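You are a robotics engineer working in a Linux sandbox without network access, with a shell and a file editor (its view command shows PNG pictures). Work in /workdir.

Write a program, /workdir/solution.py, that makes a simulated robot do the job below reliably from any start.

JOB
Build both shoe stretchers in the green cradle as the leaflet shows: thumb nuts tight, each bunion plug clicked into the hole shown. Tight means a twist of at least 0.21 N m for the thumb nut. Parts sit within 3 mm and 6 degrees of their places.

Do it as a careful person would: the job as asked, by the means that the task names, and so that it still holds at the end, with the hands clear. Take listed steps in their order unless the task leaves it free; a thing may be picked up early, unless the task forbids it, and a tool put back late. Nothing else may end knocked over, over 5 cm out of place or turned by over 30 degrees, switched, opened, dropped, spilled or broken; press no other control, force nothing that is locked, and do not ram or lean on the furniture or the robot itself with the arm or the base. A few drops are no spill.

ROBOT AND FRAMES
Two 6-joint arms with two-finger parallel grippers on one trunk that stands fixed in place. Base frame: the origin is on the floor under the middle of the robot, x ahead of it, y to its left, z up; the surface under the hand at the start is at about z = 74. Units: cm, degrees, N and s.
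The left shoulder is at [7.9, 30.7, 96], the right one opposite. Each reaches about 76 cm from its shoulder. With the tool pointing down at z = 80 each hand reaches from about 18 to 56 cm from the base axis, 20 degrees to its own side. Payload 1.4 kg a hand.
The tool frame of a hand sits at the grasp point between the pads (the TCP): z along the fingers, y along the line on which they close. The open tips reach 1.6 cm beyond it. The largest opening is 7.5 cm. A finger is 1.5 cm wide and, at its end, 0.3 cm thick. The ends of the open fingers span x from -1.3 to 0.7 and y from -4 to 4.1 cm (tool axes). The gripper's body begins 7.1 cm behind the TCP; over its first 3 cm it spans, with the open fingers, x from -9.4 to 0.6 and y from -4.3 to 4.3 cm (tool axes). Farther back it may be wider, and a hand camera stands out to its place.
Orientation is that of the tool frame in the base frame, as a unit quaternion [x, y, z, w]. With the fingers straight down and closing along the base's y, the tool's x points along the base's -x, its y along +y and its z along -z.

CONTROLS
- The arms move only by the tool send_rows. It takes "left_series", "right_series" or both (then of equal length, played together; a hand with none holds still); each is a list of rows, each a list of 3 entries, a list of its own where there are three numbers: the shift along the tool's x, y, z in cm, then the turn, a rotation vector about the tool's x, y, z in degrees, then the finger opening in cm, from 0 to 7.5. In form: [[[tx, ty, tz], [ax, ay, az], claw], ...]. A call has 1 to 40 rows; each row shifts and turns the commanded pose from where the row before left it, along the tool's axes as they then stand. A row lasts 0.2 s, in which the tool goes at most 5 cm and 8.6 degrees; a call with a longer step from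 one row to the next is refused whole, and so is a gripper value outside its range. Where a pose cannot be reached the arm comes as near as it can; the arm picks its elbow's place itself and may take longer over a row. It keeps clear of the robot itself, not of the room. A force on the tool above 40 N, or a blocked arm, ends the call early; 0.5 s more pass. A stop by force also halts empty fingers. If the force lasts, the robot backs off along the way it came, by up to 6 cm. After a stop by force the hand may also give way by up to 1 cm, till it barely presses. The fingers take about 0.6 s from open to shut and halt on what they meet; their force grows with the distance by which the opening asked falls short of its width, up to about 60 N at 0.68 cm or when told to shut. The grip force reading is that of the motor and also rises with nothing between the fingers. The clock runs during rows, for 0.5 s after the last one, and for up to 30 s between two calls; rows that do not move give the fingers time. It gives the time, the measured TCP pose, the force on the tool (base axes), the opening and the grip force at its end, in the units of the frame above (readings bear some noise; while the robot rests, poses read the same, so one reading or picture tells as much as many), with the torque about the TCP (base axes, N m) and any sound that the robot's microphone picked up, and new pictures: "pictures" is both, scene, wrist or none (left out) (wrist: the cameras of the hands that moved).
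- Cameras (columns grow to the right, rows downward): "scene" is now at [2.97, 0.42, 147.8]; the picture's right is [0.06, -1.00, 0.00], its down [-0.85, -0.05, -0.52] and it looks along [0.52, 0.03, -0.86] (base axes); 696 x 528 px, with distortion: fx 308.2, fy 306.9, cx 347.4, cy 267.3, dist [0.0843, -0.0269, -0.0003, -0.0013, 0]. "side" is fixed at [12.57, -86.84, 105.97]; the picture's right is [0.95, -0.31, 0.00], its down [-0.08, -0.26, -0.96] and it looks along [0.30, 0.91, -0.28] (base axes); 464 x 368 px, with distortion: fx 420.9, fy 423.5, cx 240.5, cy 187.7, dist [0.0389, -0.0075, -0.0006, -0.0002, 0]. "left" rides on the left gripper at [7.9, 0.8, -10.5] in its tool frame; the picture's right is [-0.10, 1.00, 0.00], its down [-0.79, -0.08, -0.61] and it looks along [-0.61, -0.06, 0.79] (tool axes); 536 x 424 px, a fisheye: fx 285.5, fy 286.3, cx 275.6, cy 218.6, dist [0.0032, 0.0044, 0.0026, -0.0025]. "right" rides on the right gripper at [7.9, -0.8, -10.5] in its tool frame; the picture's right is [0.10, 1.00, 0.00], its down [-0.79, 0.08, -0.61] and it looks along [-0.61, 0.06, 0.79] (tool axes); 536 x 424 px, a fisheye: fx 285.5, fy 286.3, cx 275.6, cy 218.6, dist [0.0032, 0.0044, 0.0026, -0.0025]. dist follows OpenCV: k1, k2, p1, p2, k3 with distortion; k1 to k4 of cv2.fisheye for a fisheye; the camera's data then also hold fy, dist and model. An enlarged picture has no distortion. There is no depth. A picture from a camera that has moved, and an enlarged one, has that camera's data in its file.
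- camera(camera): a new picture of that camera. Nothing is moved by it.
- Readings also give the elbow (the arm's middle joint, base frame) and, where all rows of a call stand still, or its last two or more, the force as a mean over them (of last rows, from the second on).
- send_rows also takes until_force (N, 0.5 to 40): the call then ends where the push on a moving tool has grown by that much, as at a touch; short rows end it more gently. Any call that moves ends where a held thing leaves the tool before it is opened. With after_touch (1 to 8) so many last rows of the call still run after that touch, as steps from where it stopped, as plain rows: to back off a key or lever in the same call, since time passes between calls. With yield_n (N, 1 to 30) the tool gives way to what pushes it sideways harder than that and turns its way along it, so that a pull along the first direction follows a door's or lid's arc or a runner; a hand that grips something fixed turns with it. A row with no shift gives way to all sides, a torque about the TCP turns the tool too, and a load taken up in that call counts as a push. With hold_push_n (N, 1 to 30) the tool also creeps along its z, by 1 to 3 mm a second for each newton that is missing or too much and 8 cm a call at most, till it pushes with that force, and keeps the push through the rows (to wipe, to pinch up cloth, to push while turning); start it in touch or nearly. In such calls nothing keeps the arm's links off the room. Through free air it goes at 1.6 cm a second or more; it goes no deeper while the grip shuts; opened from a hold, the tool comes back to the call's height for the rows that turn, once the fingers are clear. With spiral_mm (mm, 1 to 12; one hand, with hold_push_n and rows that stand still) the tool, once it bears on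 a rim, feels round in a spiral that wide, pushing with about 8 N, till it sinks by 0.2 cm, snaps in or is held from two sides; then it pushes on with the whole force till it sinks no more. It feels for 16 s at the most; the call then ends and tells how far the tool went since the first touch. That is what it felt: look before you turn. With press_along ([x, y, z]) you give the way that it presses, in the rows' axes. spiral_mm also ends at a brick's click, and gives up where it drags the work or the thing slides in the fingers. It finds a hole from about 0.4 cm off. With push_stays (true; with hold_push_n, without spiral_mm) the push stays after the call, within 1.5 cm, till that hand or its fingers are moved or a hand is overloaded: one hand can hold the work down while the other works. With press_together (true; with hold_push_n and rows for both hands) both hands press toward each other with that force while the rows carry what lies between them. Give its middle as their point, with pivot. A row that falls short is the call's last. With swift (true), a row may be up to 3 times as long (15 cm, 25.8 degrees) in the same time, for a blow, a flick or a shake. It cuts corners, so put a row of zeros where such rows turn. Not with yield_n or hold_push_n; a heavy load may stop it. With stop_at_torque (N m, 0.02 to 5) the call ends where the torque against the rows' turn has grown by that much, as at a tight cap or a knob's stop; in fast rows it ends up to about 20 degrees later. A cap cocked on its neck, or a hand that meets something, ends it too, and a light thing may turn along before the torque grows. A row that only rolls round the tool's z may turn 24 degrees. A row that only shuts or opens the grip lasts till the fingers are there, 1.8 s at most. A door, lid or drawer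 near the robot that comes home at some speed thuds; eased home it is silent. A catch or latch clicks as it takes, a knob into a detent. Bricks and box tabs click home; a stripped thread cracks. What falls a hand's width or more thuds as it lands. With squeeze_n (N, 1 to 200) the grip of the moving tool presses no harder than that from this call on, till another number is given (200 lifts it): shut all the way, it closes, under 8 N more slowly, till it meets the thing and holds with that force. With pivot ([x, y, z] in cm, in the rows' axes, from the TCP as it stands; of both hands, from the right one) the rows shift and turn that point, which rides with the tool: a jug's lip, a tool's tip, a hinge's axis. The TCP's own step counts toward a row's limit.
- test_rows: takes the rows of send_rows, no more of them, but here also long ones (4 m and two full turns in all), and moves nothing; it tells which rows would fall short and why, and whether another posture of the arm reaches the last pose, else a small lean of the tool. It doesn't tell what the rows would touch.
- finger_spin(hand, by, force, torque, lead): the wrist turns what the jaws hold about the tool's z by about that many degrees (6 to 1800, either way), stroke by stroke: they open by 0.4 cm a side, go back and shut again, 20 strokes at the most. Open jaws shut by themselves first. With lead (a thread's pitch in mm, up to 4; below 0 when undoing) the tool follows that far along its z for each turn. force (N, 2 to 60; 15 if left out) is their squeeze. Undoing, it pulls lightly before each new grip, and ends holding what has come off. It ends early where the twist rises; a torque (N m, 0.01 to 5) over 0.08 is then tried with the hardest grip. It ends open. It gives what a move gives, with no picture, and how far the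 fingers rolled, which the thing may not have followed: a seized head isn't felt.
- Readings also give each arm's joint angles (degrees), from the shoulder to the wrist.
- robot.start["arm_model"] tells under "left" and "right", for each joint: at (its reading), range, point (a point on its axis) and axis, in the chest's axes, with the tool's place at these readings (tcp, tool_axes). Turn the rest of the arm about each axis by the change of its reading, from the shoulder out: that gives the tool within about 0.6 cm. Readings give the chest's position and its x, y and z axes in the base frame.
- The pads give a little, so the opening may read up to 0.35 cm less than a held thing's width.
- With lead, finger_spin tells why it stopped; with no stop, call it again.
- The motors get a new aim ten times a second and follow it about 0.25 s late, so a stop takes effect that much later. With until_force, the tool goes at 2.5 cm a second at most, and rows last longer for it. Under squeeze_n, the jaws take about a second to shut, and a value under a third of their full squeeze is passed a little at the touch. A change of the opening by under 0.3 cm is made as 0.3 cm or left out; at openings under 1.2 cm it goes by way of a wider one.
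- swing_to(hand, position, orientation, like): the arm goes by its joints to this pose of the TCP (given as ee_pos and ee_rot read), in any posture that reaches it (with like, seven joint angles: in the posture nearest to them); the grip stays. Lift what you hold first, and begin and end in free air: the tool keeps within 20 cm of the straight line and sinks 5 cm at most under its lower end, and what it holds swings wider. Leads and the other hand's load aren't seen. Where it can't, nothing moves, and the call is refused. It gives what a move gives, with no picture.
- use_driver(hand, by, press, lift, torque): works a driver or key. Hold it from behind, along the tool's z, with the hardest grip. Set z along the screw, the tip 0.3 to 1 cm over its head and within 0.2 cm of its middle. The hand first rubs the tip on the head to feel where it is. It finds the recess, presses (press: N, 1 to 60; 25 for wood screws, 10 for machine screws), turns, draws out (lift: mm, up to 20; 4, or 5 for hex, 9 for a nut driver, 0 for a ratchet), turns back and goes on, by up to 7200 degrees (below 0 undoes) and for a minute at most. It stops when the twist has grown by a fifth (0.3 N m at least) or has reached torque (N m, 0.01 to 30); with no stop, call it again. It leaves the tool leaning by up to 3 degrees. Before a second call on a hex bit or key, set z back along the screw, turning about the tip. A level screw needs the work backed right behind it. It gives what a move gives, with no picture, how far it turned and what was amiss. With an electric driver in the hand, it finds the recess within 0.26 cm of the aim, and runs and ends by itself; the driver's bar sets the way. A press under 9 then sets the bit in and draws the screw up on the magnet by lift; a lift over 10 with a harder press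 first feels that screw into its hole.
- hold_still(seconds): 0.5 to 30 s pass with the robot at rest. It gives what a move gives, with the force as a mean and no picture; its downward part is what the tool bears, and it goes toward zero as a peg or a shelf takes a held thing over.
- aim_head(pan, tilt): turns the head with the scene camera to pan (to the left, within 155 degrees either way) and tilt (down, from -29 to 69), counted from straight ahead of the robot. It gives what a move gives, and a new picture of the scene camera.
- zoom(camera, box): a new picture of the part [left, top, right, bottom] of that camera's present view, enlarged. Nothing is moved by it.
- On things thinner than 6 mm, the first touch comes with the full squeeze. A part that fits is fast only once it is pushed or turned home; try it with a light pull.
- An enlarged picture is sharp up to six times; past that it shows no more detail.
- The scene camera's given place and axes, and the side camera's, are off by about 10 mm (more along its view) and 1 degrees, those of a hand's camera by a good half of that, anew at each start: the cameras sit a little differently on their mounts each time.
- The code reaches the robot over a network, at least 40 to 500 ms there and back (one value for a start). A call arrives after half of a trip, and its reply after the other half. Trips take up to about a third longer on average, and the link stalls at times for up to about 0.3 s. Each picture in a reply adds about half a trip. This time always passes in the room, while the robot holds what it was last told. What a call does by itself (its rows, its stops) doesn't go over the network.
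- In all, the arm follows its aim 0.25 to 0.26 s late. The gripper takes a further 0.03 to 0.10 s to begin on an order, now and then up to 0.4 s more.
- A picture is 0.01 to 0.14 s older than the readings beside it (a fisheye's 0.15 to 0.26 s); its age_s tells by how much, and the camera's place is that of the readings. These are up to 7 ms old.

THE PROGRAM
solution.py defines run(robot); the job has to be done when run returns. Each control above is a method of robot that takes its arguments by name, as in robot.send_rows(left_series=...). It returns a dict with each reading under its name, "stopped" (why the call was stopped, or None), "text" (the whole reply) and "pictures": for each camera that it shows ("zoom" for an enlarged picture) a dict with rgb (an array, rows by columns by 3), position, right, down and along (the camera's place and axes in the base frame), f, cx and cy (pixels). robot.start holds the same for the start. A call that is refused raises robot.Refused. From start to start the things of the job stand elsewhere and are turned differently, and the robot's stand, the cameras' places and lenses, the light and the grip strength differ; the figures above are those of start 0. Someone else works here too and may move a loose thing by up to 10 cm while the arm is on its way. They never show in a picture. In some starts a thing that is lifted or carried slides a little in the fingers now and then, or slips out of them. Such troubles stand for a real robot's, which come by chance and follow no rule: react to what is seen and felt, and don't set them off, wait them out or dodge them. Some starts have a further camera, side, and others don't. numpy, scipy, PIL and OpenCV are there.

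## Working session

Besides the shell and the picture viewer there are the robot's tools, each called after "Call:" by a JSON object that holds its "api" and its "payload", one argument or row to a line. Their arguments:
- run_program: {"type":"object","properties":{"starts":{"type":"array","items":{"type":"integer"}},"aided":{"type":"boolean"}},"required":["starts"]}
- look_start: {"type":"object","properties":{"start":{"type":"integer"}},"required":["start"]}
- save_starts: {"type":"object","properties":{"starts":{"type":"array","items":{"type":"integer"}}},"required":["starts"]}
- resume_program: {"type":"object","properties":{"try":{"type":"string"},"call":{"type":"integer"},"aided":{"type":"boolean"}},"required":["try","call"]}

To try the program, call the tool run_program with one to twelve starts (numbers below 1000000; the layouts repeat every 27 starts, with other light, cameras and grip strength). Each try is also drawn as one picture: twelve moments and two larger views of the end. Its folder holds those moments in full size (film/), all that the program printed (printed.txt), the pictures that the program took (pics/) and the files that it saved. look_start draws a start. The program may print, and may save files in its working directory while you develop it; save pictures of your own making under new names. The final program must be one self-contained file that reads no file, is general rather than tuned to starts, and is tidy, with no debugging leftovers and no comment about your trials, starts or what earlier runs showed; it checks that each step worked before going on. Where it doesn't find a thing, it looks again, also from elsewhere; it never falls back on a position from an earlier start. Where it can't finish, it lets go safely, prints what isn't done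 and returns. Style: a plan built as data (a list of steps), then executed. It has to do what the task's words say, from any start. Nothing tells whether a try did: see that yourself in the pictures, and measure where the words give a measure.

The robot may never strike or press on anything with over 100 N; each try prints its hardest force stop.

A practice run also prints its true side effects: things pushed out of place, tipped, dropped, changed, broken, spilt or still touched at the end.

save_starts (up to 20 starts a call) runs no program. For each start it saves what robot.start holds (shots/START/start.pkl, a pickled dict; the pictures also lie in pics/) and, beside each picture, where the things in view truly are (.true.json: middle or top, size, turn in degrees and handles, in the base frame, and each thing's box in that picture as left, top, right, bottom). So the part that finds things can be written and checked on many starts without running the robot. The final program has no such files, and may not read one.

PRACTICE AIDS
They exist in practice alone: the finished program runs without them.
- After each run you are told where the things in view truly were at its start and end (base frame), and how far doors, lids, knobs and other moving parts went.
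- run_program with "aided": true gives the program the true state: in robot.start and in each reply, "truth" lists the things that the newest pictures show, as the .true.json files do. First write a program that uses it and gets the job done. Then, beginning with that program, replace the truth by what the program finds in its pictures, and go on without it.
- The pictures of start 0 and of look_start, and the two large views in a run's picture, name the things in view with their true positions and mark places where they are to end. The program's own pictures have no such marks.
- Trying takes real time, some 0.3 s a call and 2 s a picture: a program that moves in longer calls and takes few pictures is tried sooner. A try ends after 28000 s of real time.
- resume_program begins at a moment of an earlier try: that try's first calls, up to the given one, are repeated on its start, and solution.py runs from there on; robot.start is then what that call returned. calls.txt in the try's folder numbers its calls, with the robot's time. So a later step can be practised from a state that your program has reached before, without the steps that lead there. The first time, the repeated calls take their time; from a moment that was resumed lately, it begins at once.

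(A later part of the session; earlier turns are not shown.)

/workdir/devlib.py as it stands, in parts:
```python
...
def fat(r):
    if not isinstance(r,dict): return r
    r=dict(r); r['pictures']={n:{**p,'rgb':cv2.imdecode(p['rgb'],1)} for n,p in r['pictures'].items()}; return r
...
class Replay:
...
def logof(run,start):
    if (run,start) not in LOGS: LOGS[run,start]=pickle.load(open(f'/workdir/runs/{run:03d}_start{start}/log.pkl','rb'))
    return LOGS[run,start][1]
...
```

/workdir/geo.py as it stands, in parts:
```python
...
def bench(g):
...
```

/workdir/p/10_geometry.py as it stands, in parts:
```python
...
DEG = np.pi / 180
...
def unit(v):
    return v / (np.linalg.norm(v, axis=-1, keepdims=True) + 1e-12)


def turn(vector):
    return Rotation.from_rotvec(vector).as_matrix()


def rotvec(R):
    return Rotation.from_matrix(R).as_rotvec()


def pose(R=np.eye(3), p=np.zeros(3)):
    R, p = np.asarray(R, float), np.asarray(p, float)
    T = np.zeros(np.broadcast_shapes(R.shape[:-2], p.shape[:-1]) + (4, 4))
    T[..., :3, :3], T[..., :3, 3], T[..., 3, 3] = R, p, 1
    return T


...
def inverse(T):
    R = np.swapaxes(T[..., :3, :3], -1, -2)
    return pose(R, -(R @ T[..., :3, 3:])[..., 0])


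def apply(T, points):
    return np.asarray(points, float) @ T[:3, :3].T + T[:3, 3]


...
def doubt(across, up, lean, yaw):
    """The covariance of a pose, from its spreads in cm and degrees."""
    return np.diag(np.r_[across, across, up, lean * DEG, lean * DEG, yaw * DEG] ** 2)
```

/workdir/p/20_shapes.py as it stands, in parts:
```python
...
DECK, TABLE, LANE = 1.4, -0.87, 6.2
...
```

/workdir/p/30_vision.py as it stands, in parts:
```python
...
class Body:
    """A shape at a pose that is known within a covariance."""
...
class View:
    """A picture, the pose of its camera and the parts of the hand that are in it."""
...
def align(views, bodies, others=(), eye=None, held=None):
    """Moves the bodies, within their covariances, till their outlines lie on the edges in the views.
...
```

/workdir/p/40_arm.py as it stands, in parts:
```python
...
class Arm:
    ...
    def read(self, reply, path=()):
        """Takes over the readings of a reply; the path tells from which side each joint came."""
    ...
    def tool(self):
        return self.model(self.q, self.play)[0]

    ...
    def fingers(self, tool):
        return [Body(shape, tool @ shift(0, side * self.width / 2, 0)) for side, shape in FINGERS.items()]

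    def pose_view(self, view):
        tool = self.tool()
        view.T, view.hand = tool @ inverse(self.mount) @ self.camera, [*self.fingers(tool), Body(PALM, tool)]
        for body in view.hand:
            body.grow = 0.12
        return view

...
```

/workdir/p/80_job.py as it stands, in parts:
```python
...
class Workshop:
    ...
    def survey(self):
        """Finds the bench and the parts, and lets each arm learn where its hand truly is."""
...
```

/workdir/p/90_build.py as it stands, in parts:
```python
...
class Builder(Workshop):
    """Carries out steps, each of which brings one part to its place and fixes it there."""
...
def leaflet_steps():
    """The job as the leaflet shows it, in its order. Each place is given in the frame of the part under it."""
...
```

Call:
{"api": "run_program", "payload": {
  "starts": [0,1,5,6]
}}

```text
start 0: the program ran to its end; ended at 172 s after 92 calls; force stops 0; side effects: none; picture: runs/030_start0/film.png
truly, at the start (base frame, cm): stretcher spindle middle [50.0, 23.0, 78.1], turned 0.0 degrees; left beech toe half middle [58.1, 38.9, 76.7], turned 0.0 degrees; right beech toe half middle [58.1, 31.2, 76.7], turned 0.0 degrees; beech heel block middle [37.1, 31.6, 76.3], turned 113.0 degrees; stretcher spindle middle [50.0, -14.0, 78.1], turned 0.0 degrees; left cedar toe half middle [58.1, -22.1, 76.7], turned 0.0 degrees; right cedar toe half middle [58.1, -29.8, 76.7], turned 0.0 degrees; cedar heel block middle [44.9, -28.2, 76.3], turned 180.0 degrees; thumb nut middle [57.6, 47.8, 75.8], turned -92.0 degrees; thumb nut middle [31.5, -32.1, 75.0], turned -165.0 degrees; small bunion plug middle [70.6, 27.5, 75.1], turned -8.0 degrees; small bunion plug middle [37.9, 46.9,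 75.7], turned -17.0 degrees; small bunion plug middle [46.7, -40.8, 74.8], turned -131.0 degrees; small bunion plug middle [35.6, -41.0, 74.8], turned -109.0 degrees; large bunion plug middle [41.3, 41.4, 76.0], turned -60.0 degrees; large bunion plug middle [37.2, -34.3, 76.0], turned 93.0 degrees
truly, at the end (base frame, cm): stretcher spindle middle [50.0, 23.0, 78.1], turned 0.0 degrees; left beech toe half middle [58.1, 38.8, 76.7], turned 0.0 degrees; right beech toe half middle [58.1, 31.1, 76.7], turned 0.0 degrees; beech heel block middle [37.1, 31.6, 76.3], turned 113.0 degrees; stretcher spindle middle [50.0, -14.0, 78.1], turned 0.0 degrees; left cedar toe half middle [58.1, -22.2, 76.7], turned 0.0 degrees; right cedar toe half middle [58.1, -29.9, 76.7], turned 0.0 degrees; cedar heel block middle [44.9, -28.2, 76.3], turned 180.0 degrees; thumb nut middle [57.6, 47.8, 75.8], turned -92.0 degrees; thumb nut middle [31.5, -32.1, 75.0], turned -165.0 degrees; small bunion plug middle [70.6, 27.5, 75.1], turned -8.0 degrees; small bunion plug middle [37.9, 46.9, 75.7], turned -17.0 degrees; small bunion plug middle [46.7, -40.8, 74.8], turned -131.0 degrees; small bunion plug middle [35.6, -41.0, 74.8], turned -109.0 degrees; large bunion plug middle [41.3, 41.4, 76.0], turned -60.0 degrees; large bunion plug middle [37.2, -34.3, 76.0], turned 93.0 degrees

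start 1: the program ran to its end; ended at 172 s after 92 calls; force stops 0; side effects: none; picture: runs/030_start1/film.png
truly, at the start (base frame, cm): stretcher spindle middle [50.0, 28.0, 78.1], turned 0.0 degrees; left beech toe half middle [58.1, 43.9, 76.7], turned 0.0 degrees; right beech toe half middle [58.1, 36.2, 76.7], turned 0.0 degrees; beech heel block middle [38.3, 41.1, 76.3], turned -82.0 degrees; stretcher spindle middle [50.0, -9.0, 78.1], turned 0.0 degrees; left cedar toe half middle [58.1, -17.1, 76.7], turned 0.0 degrees; right cedar toe half middle [58.1, -24.8, 76.7], turned 0.0 degrees; cedar heel block middle [46.0, -20.2, 76.3], turned -14.0 degrees; thumb nut middle [31.6, 38.9, 75.3], turned 51.0 degrees; thumb nut middle [31.7, -5.7, 75.3], turned 137.0 degrees; small bunion plug middle [68.4, 30.5, 75.7], turned -95.0 degrees; small bunion plug middle [60.9, 52.7, 75.7], turned -150.0 degrees; small bunion plug middle [40.7, -26.4, 75.7], turned -105.0 degrees; small bunion plug middle [47.9, -26.9, 75.7], turned -170.0 degrees; large bunion plug middle [45.2, 34.0, 76.0], turned -76.0 degrees; large bunion plug middle [64.7, -34.0, 76.0], turned 99.0 degrees
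truly, at the end (base frame, cm): stretcher spindle middle [50.0, 28.0, 78.1], turned 0.0 degrees; left beech toe half middle [58.1, 43.8, 76.7], turned 0.0 degrees; right beech toe half middle [58.1, 36.1, 76.7], turned 0.0 degrees; beech heel block middle [38.3, 41.1, 76.3], turned -82.0 degrees; stretcher spindle middle [50.0, -9.0, 78.1], turned 0.0 degrees; left cedar toe half middle [58.1, -17.2, 76.7], turned 0.0 degrees; right cedar toe half middle [58.1, -24.9, 76.7], turned 0.0 degrees; cedar heel block middle [46.0, -20.2, 76.3], turned -14.0 degrees; thumb nut middle [31.6, 38.9, 75.2], turned 50.0 degrees; thumb nut middle [31.7, -5.7, 75.3], turned 138.0 degrees; small bunion plug middle [68.4, 30.5, 75.7], turned -95.0 degrees; small bunion plug middle [60.9, 52.7, 75.7], turned -150.0 degrees; small bunion plug middle [40.7, -26.4, 75.7], turned -105.0 degrees; small bunion plug middle [47.9, -26.9, 75.7], turned -170.0 degrees; large bunion plug middle [45.2, 34.0, 76.0], turned -76.0 degrees; large bunion plug middle [64.7, -34.0, 76.0], turned 99.0 degrees

start 5: the program ran to its end; ended at 166 s after 92 calls; force stops 0; side effects: none; picture: runs/030_start5/film.png
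truly, at the start (base frame, cm): stretcher spindle middle [45.0, 33.0, 78.1], turned 0.0 degrees; left beech toe half middle [53.1, 48.9, 76.7], turned 0.0 degrees; right beech toe half middle [53.1, 41.1, 76.7], turned 0.0 degrees; beech heel block middle [26.8, 51.8, 76.1], turned -91.0 degrees; stretcher spindle middle [45.0, -4.0, 78.1], turned 0.0 degrees; left cedar toe half middle [53.1, -12.1, 76.7], turned 0.0 degrees; right cedar toe half middle [53.1, -19.9, 76.7], turned 0.0 degrees; cedar heel block middle [35.1, -17.8, 76.3], turned 147.0 degrees; thumb nut middle [26.5, 41.6, 75.0], turned -7.0 degrees; thumb nut middle [62.5, -26.1, 75.8], turned -15.0 degrees; small bunion plug middle [50.7, 57.9, 75.7], turned 172.0 degrees; small bunion plug middle [57.9, 55.3, 75.7], turned -5.0 degrees; small bunion plug middle [42.2, -21.8, 75.7], turned -89.0 degrees; small bunion plug middle [58.1, -29.0, 75.7], turned -2.0 degrees; large bunion plug middle [28.2, 33.0, 76.0], turned -159.0 degrees; large bunion plug middle [27.7, -7.7, 76.0], turned -122.0 degrees
truly, at the end (base frame, cm): stretcher spindle middle [45.0, 33.0, 78.1], turned 0.0 degrees; left beech toe half middle [53.1, 48.9, 76.7], turned 0.0 degrees; right beech toe half middle [53.1, 41.2, 76.7], turned 0.0 degrees; beech heel block middle [26.8, 51.8, 76.1], turned -91.0 degrees; stretcher spindle middle [45.0, -4.0, 78.1], turned 0.0 degrees; left cedar toe half middle [53.1, -12.1, 76.7], turned 0.0 degrees; right cedar toe half middle [53.1, -19.8, 76.7], turned 0.0 degrees; cedar heel block middle [35.1, -17.8, 76.3], turned 147.0 degrees; thumb nut middle [26.5, 41.6, 75.0], turned -7.0 degrees; thumb nut middle [62.5, -26.1, 75.8], turned -15.0 degrees; small bunion plug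 middle [50.7, 57.9, 75.7], turned 172.0 degrees; small bunion plug middle [57.9, 55.3, 75.7], turned -5.0 degrees; small bunion plug middle [42.2, -21.8, 75.7], turned -89.0 degrees; small bunion plug middle [58.1, -29.0, 75.7], turned -2.0 degrees; large bunion plug middle [28.2, 33.0, 76.0], turned -159.0 degrees; large bunion plug middle [27.7, -7.7, 76.0], turned -122.0 degrees

start 6: the program ran to its end; ended at 185 s after 92 calls; force stops 0; side effects: none; picture: runs/030_start6/film.png
truly, at the start (base frame, cm): stretcher spindle middle [50.0, 38.0, 78.1], turned 0.0 degrees; left beech toe half middle [58.1, 53.9, 76.7], turned 0.0 degrees; right beech toe half middle [58.1, 46.1, 76.7], turned 0.0 degrees; beech heel block middle [46.2, 46.3, 76.3], turned -145.0 degrees; stretcher spindle middle [50.0, 1.0, 78.1], turned 0.0 degrees; left cedar toe half middle [58.1, -7.1, 76.7], turned 0.0 degrees; right cedar toe half middle [58.1, -14.9, 76.7], turned 0.0 degrees; cedar heel block middle [44.3, -13.4, 76.3], turned 160.0 degrees; thumb nut middle [57.0, 65.0, 75.4], turned -176.0 degrees; thumb nut middle [35.8, -20.9, 75.8], turned 104.0 degrees; small bunion plug middle [31.1, 38.9, 75.1], turned 143.0 degrees; small bunion plug middle [31.7, 46.2, 74.8], turned -145.0 degrees; small bunion plug middle [43.0, -30.6, 74.8], turned 11.0 degrees; small bunion plug middle [31.3, -1.2, 74.8], turned 157.0 degrees; large bunion plug middle [43.9, 54.8, 76.0], turned 62.0 degrees; large bunion plug middle [35.2, -7.1, 76.0], turned -58.0 degrees
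truly, at the end (base frame, cm): stretcher spindle middle [50.0, 38.0, 78.1], turned 0.0 degrees; left beech toe half middle [58.1, 53.9, 76.7], turned 0.0 degrees; right beech toe half middle [58.1, 46.2, 76.7], turned 0.0 degrees; beech heel block middle [46.2, 46.3, 76.3], turned -145.0 degrees; stretcher spindle middle [50.0, 1.0, 78.1], turned 0.0 degrees; left cedar toe half middle [58.1, -7.1, 76.7], turned 0.0 degrees; right cedar toe half middle [58.1, -14.8, 76.7], turned 0.0 degrees; cedar heel block middle [44.3, -13.4, 76.3], turned 160.0 degrees; thumb nut middle [57.0, 65.0, 75.4], turned -176.0 degrees; thumb nut middle [35.8, -20.9, 75.8], turned 104.0 degrees; small bunion plug middle [31.1, 38.9, 75.1], turned 143.0 degrees; small bunion plug middle [31.7, 46.2, 74.8], turned -145.0 degrees; small bunion plug middle [43.0, -30.6, 74.8], turned 11.0 degrees; small bunion plug middle [31.3, -1.2, 74.8], turned 157.0 degrees; large bunion plug middle [43.9, 54.8, 76.0], turned 62.0 degrees; large bunion plug middle [35.2, -7.1, 76.0], turned -58.0 degrees
```

```bash
cd /workdir; grep -hE "NOTE|stopped" runs/030_start*/dev.txt | cut -c1-140
```

```text
[20] NOTE mount left [ 0.38  0.09 -0.6   0.44 -0.15 -0.31] [0.04 0.04 0.04]
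[27] NOTE left 0 0 before 1.05 touch 0.46 down in tool [ 0.01 -0.01  1.  ] at [-1.06  8.79] 0.684679794584186
[34] NOTE left 0 25 before 1.01 touch 0.41 down in tool [0.42 0.01 0.91] at [-1.03  9.13] 0.6590924644499276
[41] NOTE left 0 50 before 1.08 touch 0.28 down in tool [0.78 0.03 0.63] at [-1.18  9.68] 0.6586566563932751
[48] NOTE left 0 -25 before 1.21 touch 0.6 down in tool [-0.45 -0.01  0.9 ] at [-0.88  9.46] 0.7114375080494051
[55] NOTE left 0 -50 before 0.99 touch 0.4 down in tool [-0.78 -0.01  0.63] at [-3.43 -0.08] 0.7248856330545825
[56] NOTE mount right [ 0.33  0.37 -1.11  0.47 -0.9   0.02] [0.04 0.04 0.04]
[63] NOTE right 0 0 before 0.99 touch 0.28 down in tool [-0.02  0.01  1.  ] at [-13.22  -9.  ] 0.756868508562415
[70] NOTE right 0 25 before 1.13 touch 0.3 down in tool [0.41 0.01 0.91] at [-1.13 -9.  ] 0.6359712305394496
[77] NOTE right 0 50 before 0.94 touch 0.22 down in tool [0.77 0.   0.64] at [-1.7 -9. ] 0.5573952918142596
[84] NOTE right 0 -25 before 1.04 touch 0.53 down in tool [-0.44 -0.01  0.9 ] at [-13.24  -8.59] 0.7111431400773149
[91] NOTE right 0 -50 before 0.9 touch 0.38 down in tool [-0.77 -0.02  0.64] at [ -6.35 -15.65] 0.7183849888806394
[20] NOTE mount left [-0.33 -0.18 -0.49  0.53  0.03  0.22] [0.04 0.04 0.04]
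[27] NOTE left 0 0 before 1.26 touch 0.44 down in tool [ 0.   -0.01  1.  ] at [-1.    8.78] 0.7066284857457679
[34] NOTE left 0 25 before 1.14 touch 0.38 down in tool [0.42 0.01 0.91] at [-1.03  9.13] 0.6747600351423434
[41] NOTE left 0 50 before 0.93 touch 0.22 down in tool [0.78 0.04 0.62] at [-13.18   9.68] 0.6633077261541604
[48] NOTE left 0 -25 before 0.93 touch 0.61 down in tool [-0.43 -0.02  0.9 ] at [-1.    9.48] 0.7378303919647441
[55] NOTE left 0 -50 before 1.34 touch 0.37 down in tool [-0.77 -0.02  0.64] at [-1.  -0.4] 0.729149146485878
[56] NOTE mount right [ 0.39 -0.41 -1.31  0.32 -0.06  0.17] [0.04 0.04 0.04]
[63] NOTE right 0 0 before 1.08 touch 0.36 down in tool [-0.01 -0.01  1.  ] at [-12.89  -9.19] 0.6511289988620949
[70] NOTE right 0 25 before 0.96 touch 0.31 down in tool [0.41 0.01 0.91] at [-13.13  -9.  ] 0.6646517920833224
[77] NOTE right 0 50 before 1.09 touch 0.25 down in tool [0.77 0.02 0.64] at [-1.7 -9. ] 0.4993376178138322
[84] NOTE right 0 -25 before 0.93 touch 0.53 down in tool [-0.44 -0.02  0.9 ] at [-13.34  -8.66] 0.6973089811854779
[91] NOTE right 0 -50 before 1.03 touch 0.41 down in tool [-0.77 -0.02  0.63] at [ -6.35 -15.65] 0.7227365192675916
[20] NOTE mount left [ 0.62 -0.13 -0.54  0.02  0.28  0.25] [0.04 0.04 0.04]
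[27] NOTE left 0 0 before 1.04 touch 0.04 down in tool [-0.02 -0.01  1.  ] at [-1.22  9.  ] 0.7056694330262712
[34] NOTE left 0 25 before 0.93 touch 0.15 down in tool [0.42 0.02 0.91] at [-1.03  9.13] 0.6600440299534053
[41] NOTE left 0 50 before 0.95 touch 0.11 down in tool [0.77 0.02 0.64] at [-1.18  9.68] 0.6605291085249066
[48] NOTE left 0 -25 before 1.02 touch 0.13 down in tool [-0.45  0.04  0.89] at [-12.88   8.54] 0.7224334566281134
[55] NOTE left 0 -50 before 1.1 touch -0.02 down in tool [-0.81  0.02  0.59] at [-15.43  18.08] 0.8082572328046829
[56] NOTE mount right [ 0.42 -0.94 -0.8  -0.03 -0.18  0.1 ] [0.04 0.04 0.04]
[63] NOTE right 0 0 before 0.73 touch 0.38 down in tool [-0.   -0.02  1.  ] at [-12.81  -9.11] 0.6644008298578483
[70] NOTE right 0 25 before 1.24 touch 0.34 down in tool [ 0.41 -0.    0.91] at [-13.09  -9.09] 0.7096708475794516
[77] NOTE right 0 50 before 0.92 touch 0.28 down in tool [0.77 0.   0.63] at [-1.7 -9. ] 0.5224329267907359
[84] NOTE right 0 -25 before 1.03 touch 0.55 down in tool [-0.44 -0.01  0.9 ] at [-13.41  -8.76] 0.7193441565223944
[91] NOTE right 0 -50 before 0.86 touch 0.44 down in tool [-0.77 -0.02  0.64] at [ -4.86 -13.7 ] 0.7680670797423625
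[20] NOTE mount left [ 0.08 -0.18 -0.2   0.27 -0.32  0.12] [0.04 0.04 0.04]
[27] NOTE left 0 0 before 0.81 touch 0.51 down in tool [-0.01 -0.02  1.  ] at [-1.06  8.79] 0.6812734001115662
[34] NOTE left 0 25 before 0.8 touch 0.43 down in tool [0.43 0.02 0.9 ] at [-1.03  9.13] 0.6668894251144926
[41] NOTE left 0 50 before 0.79 touch 0.24 down in tool [0.78 0.03 0.62] at [-13.18   9.68] 0.6636668318274546
[48] NOTE left 0 -25 before 1.09 touch 0.54 down in tool [-0.45  0.02  0.89] at [-12.88   8.54] 0.7128297585959782
[55] NOTE left 0 -50 before 1.26 touch 0.64 down in tool [-0.79 -0.    0.61] at [-15.43  18.08] 0.7989666588504766
[56] NOTE mount right [ 0.29 -0.06 -0.33 -0.44 -0.34  0.4 ] [0.04 0.04 0.04]
[63] NOTE right 0 0 before 1.02 touch 0.35 down in tool [0.01 0.02 1.  ] at [-13.11  -8.81] 0.6913462546547264
[70] NOTE right 0 25 before 1.06 touch 0.34 down in tool [0.41 0.01 0.91] at [-13.11  -9.07] 0.7250718428624976
[77] NOTE right 0 50 before 0.82 touch 0.27 down in tool [0.76 0.01 0.64] at [-1.68 -9.18] 0.5554523967665952
[84] NOTE right 0 -25 before 1.11 touch 0.59 down in tool [-0.42 -0.    0.91] at [-13.46  -8.88] 0.7340172375222241
[91] NOTE right 0 -50 before 0.86 touch 0.23 down in tool [-0.76  0.01  0.65] at [-19.65  -2.35] 0.6905165358580103
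```

```bash
cd /workdir && cat > t14.py <<'E'
exec(open('devlib.py').read())
for start in (0,5,6):
    st,log=pickle.load(open(f'runs/030_start{start}/log.pkl','rb'))
    r=Replay(30,start,22); b=Builder(r,leaflet_steps()); b.survey()
    for arm,n in ((b.arms[0],26),(b.arms[1],62)):
        rep=fat(log[n][2]); arm.read(log[n-1][2]); out=[]
        v=arm.pose_view(View(rep['pictures'][arm.name])); eye=Body(None,arm.tool(),doubt(.3,.3,.5,.5)); align([v],[b.scene.bench],b.scene.parts,eye); T0=eye.T
        for e in (-.02,-.01,0,.01,.02):
            v2=View(rep['pictures'][arm.name]); v2.T=v.T; v2.hand=[Body(h.shape,h.T,grow=.12) for h in v.hand]; v2.focal=v.focal*(1+e)
            eye=Body(None,T0,doubt(.3,.3,.5,.5)); align([v2],[b.scene.bench],b.scene.parts,eye); eye.cov=doubt(.1,.1,.3,.3); align([v2],[b.scene.bench],b.scene.parts,eye)
            out.append((round(b.scene.bench.match,3),round(apply(eye.T,(0,0,1.6))[2]-DECK,2)))
        print(start,arm.name,v.focal,np.array(out).T.tolist())
        # finger fit: score along the ray
        views=[(View(fat(rp)['pictures'][arm.name]),log[i-1][2][arm.name+'_gripper_width']) for i,(nm,kw,rp) in enumerate(log[:22]) if nm=='camera' and kw['camera']==arm.name]
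        cam=inverse(arm.mount)@arm.camera; ray=unit(np.array([.6,0,1.6])-cam[:3,3]); res=[]
        for s in (-.6,-.3,0,.3,.6):
            m=[]
            for v,w in views:
                arm.width=w; v.T=pose(p=-s*ray)@cam; v.hand=[]
                C=doubt(.1,.1,.4,.4); P=np.eye(6); P[:3,:3]-=np.outer(ray,ray); eye=Body(None,v.T,P@C@P.T); F=arm.fingers(np.eye(4)); align([v],F,eye=eye); m.append(np.mean([f.match for f in F]))
            res.append(m)
        print('   ',[w for v,w in views],np.array(res).T.round(2).tolist())
E
python3 t14.py
```

```text
0 left [285.5 286.3] [[0.647, 0.683, 0.686, 0.684, 0.67], [0.14, 0.29, 0.47, 0.66, 0.84]]
    [7.5, 2.0, 4.0] [[0.28, 0.36, 0.39, 0.39, 0.37], [0.44, 0.47, 0.49, 0.46, 0.43], [0.29, 0.36, 0.42, 0.39, 0.38]]
0 right [285.5 286.3] [[0.758, 0.766, 0.764, 0.745, 0.727], [-0.13, 0.04, 0.22, 0.41, 0.6]]
    [7.5, 1.97, 3.97] [[0.33, 0.35, 0.43, 0.43, 0.41], [0.44, 0.49, 0.49, 0.44, 0.43], [0.33, 0.4, 0.42, 0.41, 0.39]]
5 left [285.5 286.3] [[0.699, 0.709, 0.712, 0.714, 0.704], [-0.3, -0.14, 0.0, 0.14, 0.19]]
    [7.5, 1.96, 3.96] [[0.33, 0.35, 0.36, 0.32, 0.27], [0.44, 0.45, 0.43, 0.41, 0.42], [0.38, 0.41, 0.4, 0.37, 0.34]]
5 right [285.5 286.3] [[0.655, 0.667, 0.671, 0.669, 0.674], [-0.15, -0.04, 0.08, 0.19, 0.3]]
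    [7.5, 2.04, 4.05] [[0.39, 0.43, 0.44, 0.39, 0.33], [0.37, 0.38, 0.35, 0.35, 0.33], [0.36, 0.42, 0.4, 0.4, 0.38]]
6 left [285.5 286.3] [[0.639, 0.673, 0.681, 0.67, 0.659], [0.16, 0.33, 0.52, 0.71, 0.89]]
    [7.5, 1.98, 3.98] [[0.31, 0.37, 0.48, 0.44, 0.41], [0.41, 0.46, 0.49, 0.42, 0.4], [0.31, 0.38, 0.43, 0.39, 0.38]]
6 right [285.5 286.3] [[0.672, 0.69, 0.695, 0.689, 0.649], [0.12, 0.23, 0.34, 0.45, 0.44]]
    [7.5, 1.98, 3.98] [[0.3, 0.36, 0.43, 0.41, 0.39], [0.45, 0.49, 0.51, 0.46, 0.44], [0.28, 0.34, 0.41, 0.37, 0.36]]
```

```bash
cd /workdir && cat > t15.py <<'E'
exec(open('devlib.py').read())
log=logof(28,0)
for i,(n,k,r) in enumerate(log):
    if n=='send_rows' and len(k['left_series'])>=12 and i>12:
        T=np.eye(4); out=[]
        for s,a,c in k['left_series']:
            T=T@pose(turn(np.array(a)*DEG),s); out.append((np.linalg.norm(T[:3,3]),np.linalg.norm(rotvec(T[:3,:3]))/DEG))
        print(i+433,len(out),np.max(out,0),r['stopped'],r['left_joint angles'], r['clock'])
print(log[-4][2]['text'])
E
python3 t15.py; grep -l "blocked" runs/*/dev.txt runs/*/printed.txt; grep -h "blocked" runs/*/dev.txt runs/*/printed.txt | cut -c1-170 | head -20
```

```text
449 13 [3.31 5.52] None [21.4, 44.6, 0.0, 82.6, 12.5, 103.2, 15.8] 688.5
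451 13 [ 6.56 11.03] None [21.5, 44.7, 0.0, 82.4, 12.6, 103.3, 15.9] 692.0
453 13 [ 9.73 16.53] None [21.5, 44.7, 0.0, 82.3, 12.7, 103.4, 15.9] 695.6
455 13 [12.83 22.05] None [21.5, 44.9, 0.0, 82.3, 12.6, 103.4, 15.9] 699.2
457 15 [15.8  27.49] None [21.5, 44.9, 0.0, 82.2, 12.8, 103.5, 15.9] 703.1
459 16 [19.41 34.32] None [21.4, 44.9, 0.0, 82.2, 12.7, 103.4, 15.9] 707.3
461 18 [22.88 41.19] stopped in row 10 (left hand): the arm was blocked (hand on something outside); the commanded pose is now the measured one [21.6, 45.1, 0.0, 83.2, 9.7, 103.6, 16.0] 710.2
clock: 710.2
left_ee_pos: [59.5, 11.77, 83.56]
left_ee_rot: [0.003, 0.928, -0.01, 0.372]
left_ft_force: [-5.6, 2.6, 1.8]
left_wrist_torque: [0.07, 0.1, 0.04]
left_gripper_width: 0.0
left_finger_force: 7.7
left_joint angles: [21.6, 45.1, 0.0, 83.2, 9.7, 103.6, 16.0]
left_elbow: [25.19, 22.39, 114.58]
right_ee_pos: [23.76, -53.84, 98.34]
right_ee_rot: [0.0, 1.0, -0.004, 0.008]
right_ft_force: [0.7, 0.7, -0.1]
right_wrist_torque: [0.01, -0.01, 0.01]
right_gripper_width: 3.35
right_finger_force: 0.1
right_joint angles: [-47.3, 10.8, 0.0, 91.8, 76.4, 89.6, -47.3]
right_elbow: [10.7, -35.1, 121.9]
left joints allow a turn about the tool's z of: [130.0, -100.0]
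chest position: [-0.0, -0.02, 95.99]
chest axes: [[1.0, 0.0002, 0.0], [-0.0002, 1.0, 0.0], [0.0, 0.0, 1.0]]
head pan, tilt: [5.1, 56.1]
stops so far: 1
stopped in row 10 (left hand): the arm was blocked (hand on something outside); the commanded pose is now the measured one
runs/015_start1/dev.txt
runs/028_start0/dev.txt
[43] stopped send_rows stopped in row 5 (right hand): the arm was blocked (hand on something outside); the commanded pose is now the measured one
[461] stopped send_rows stopped in row 10 (left hand): the arm was blocked (hand on something outside); the commanded pose is now the measured one
```

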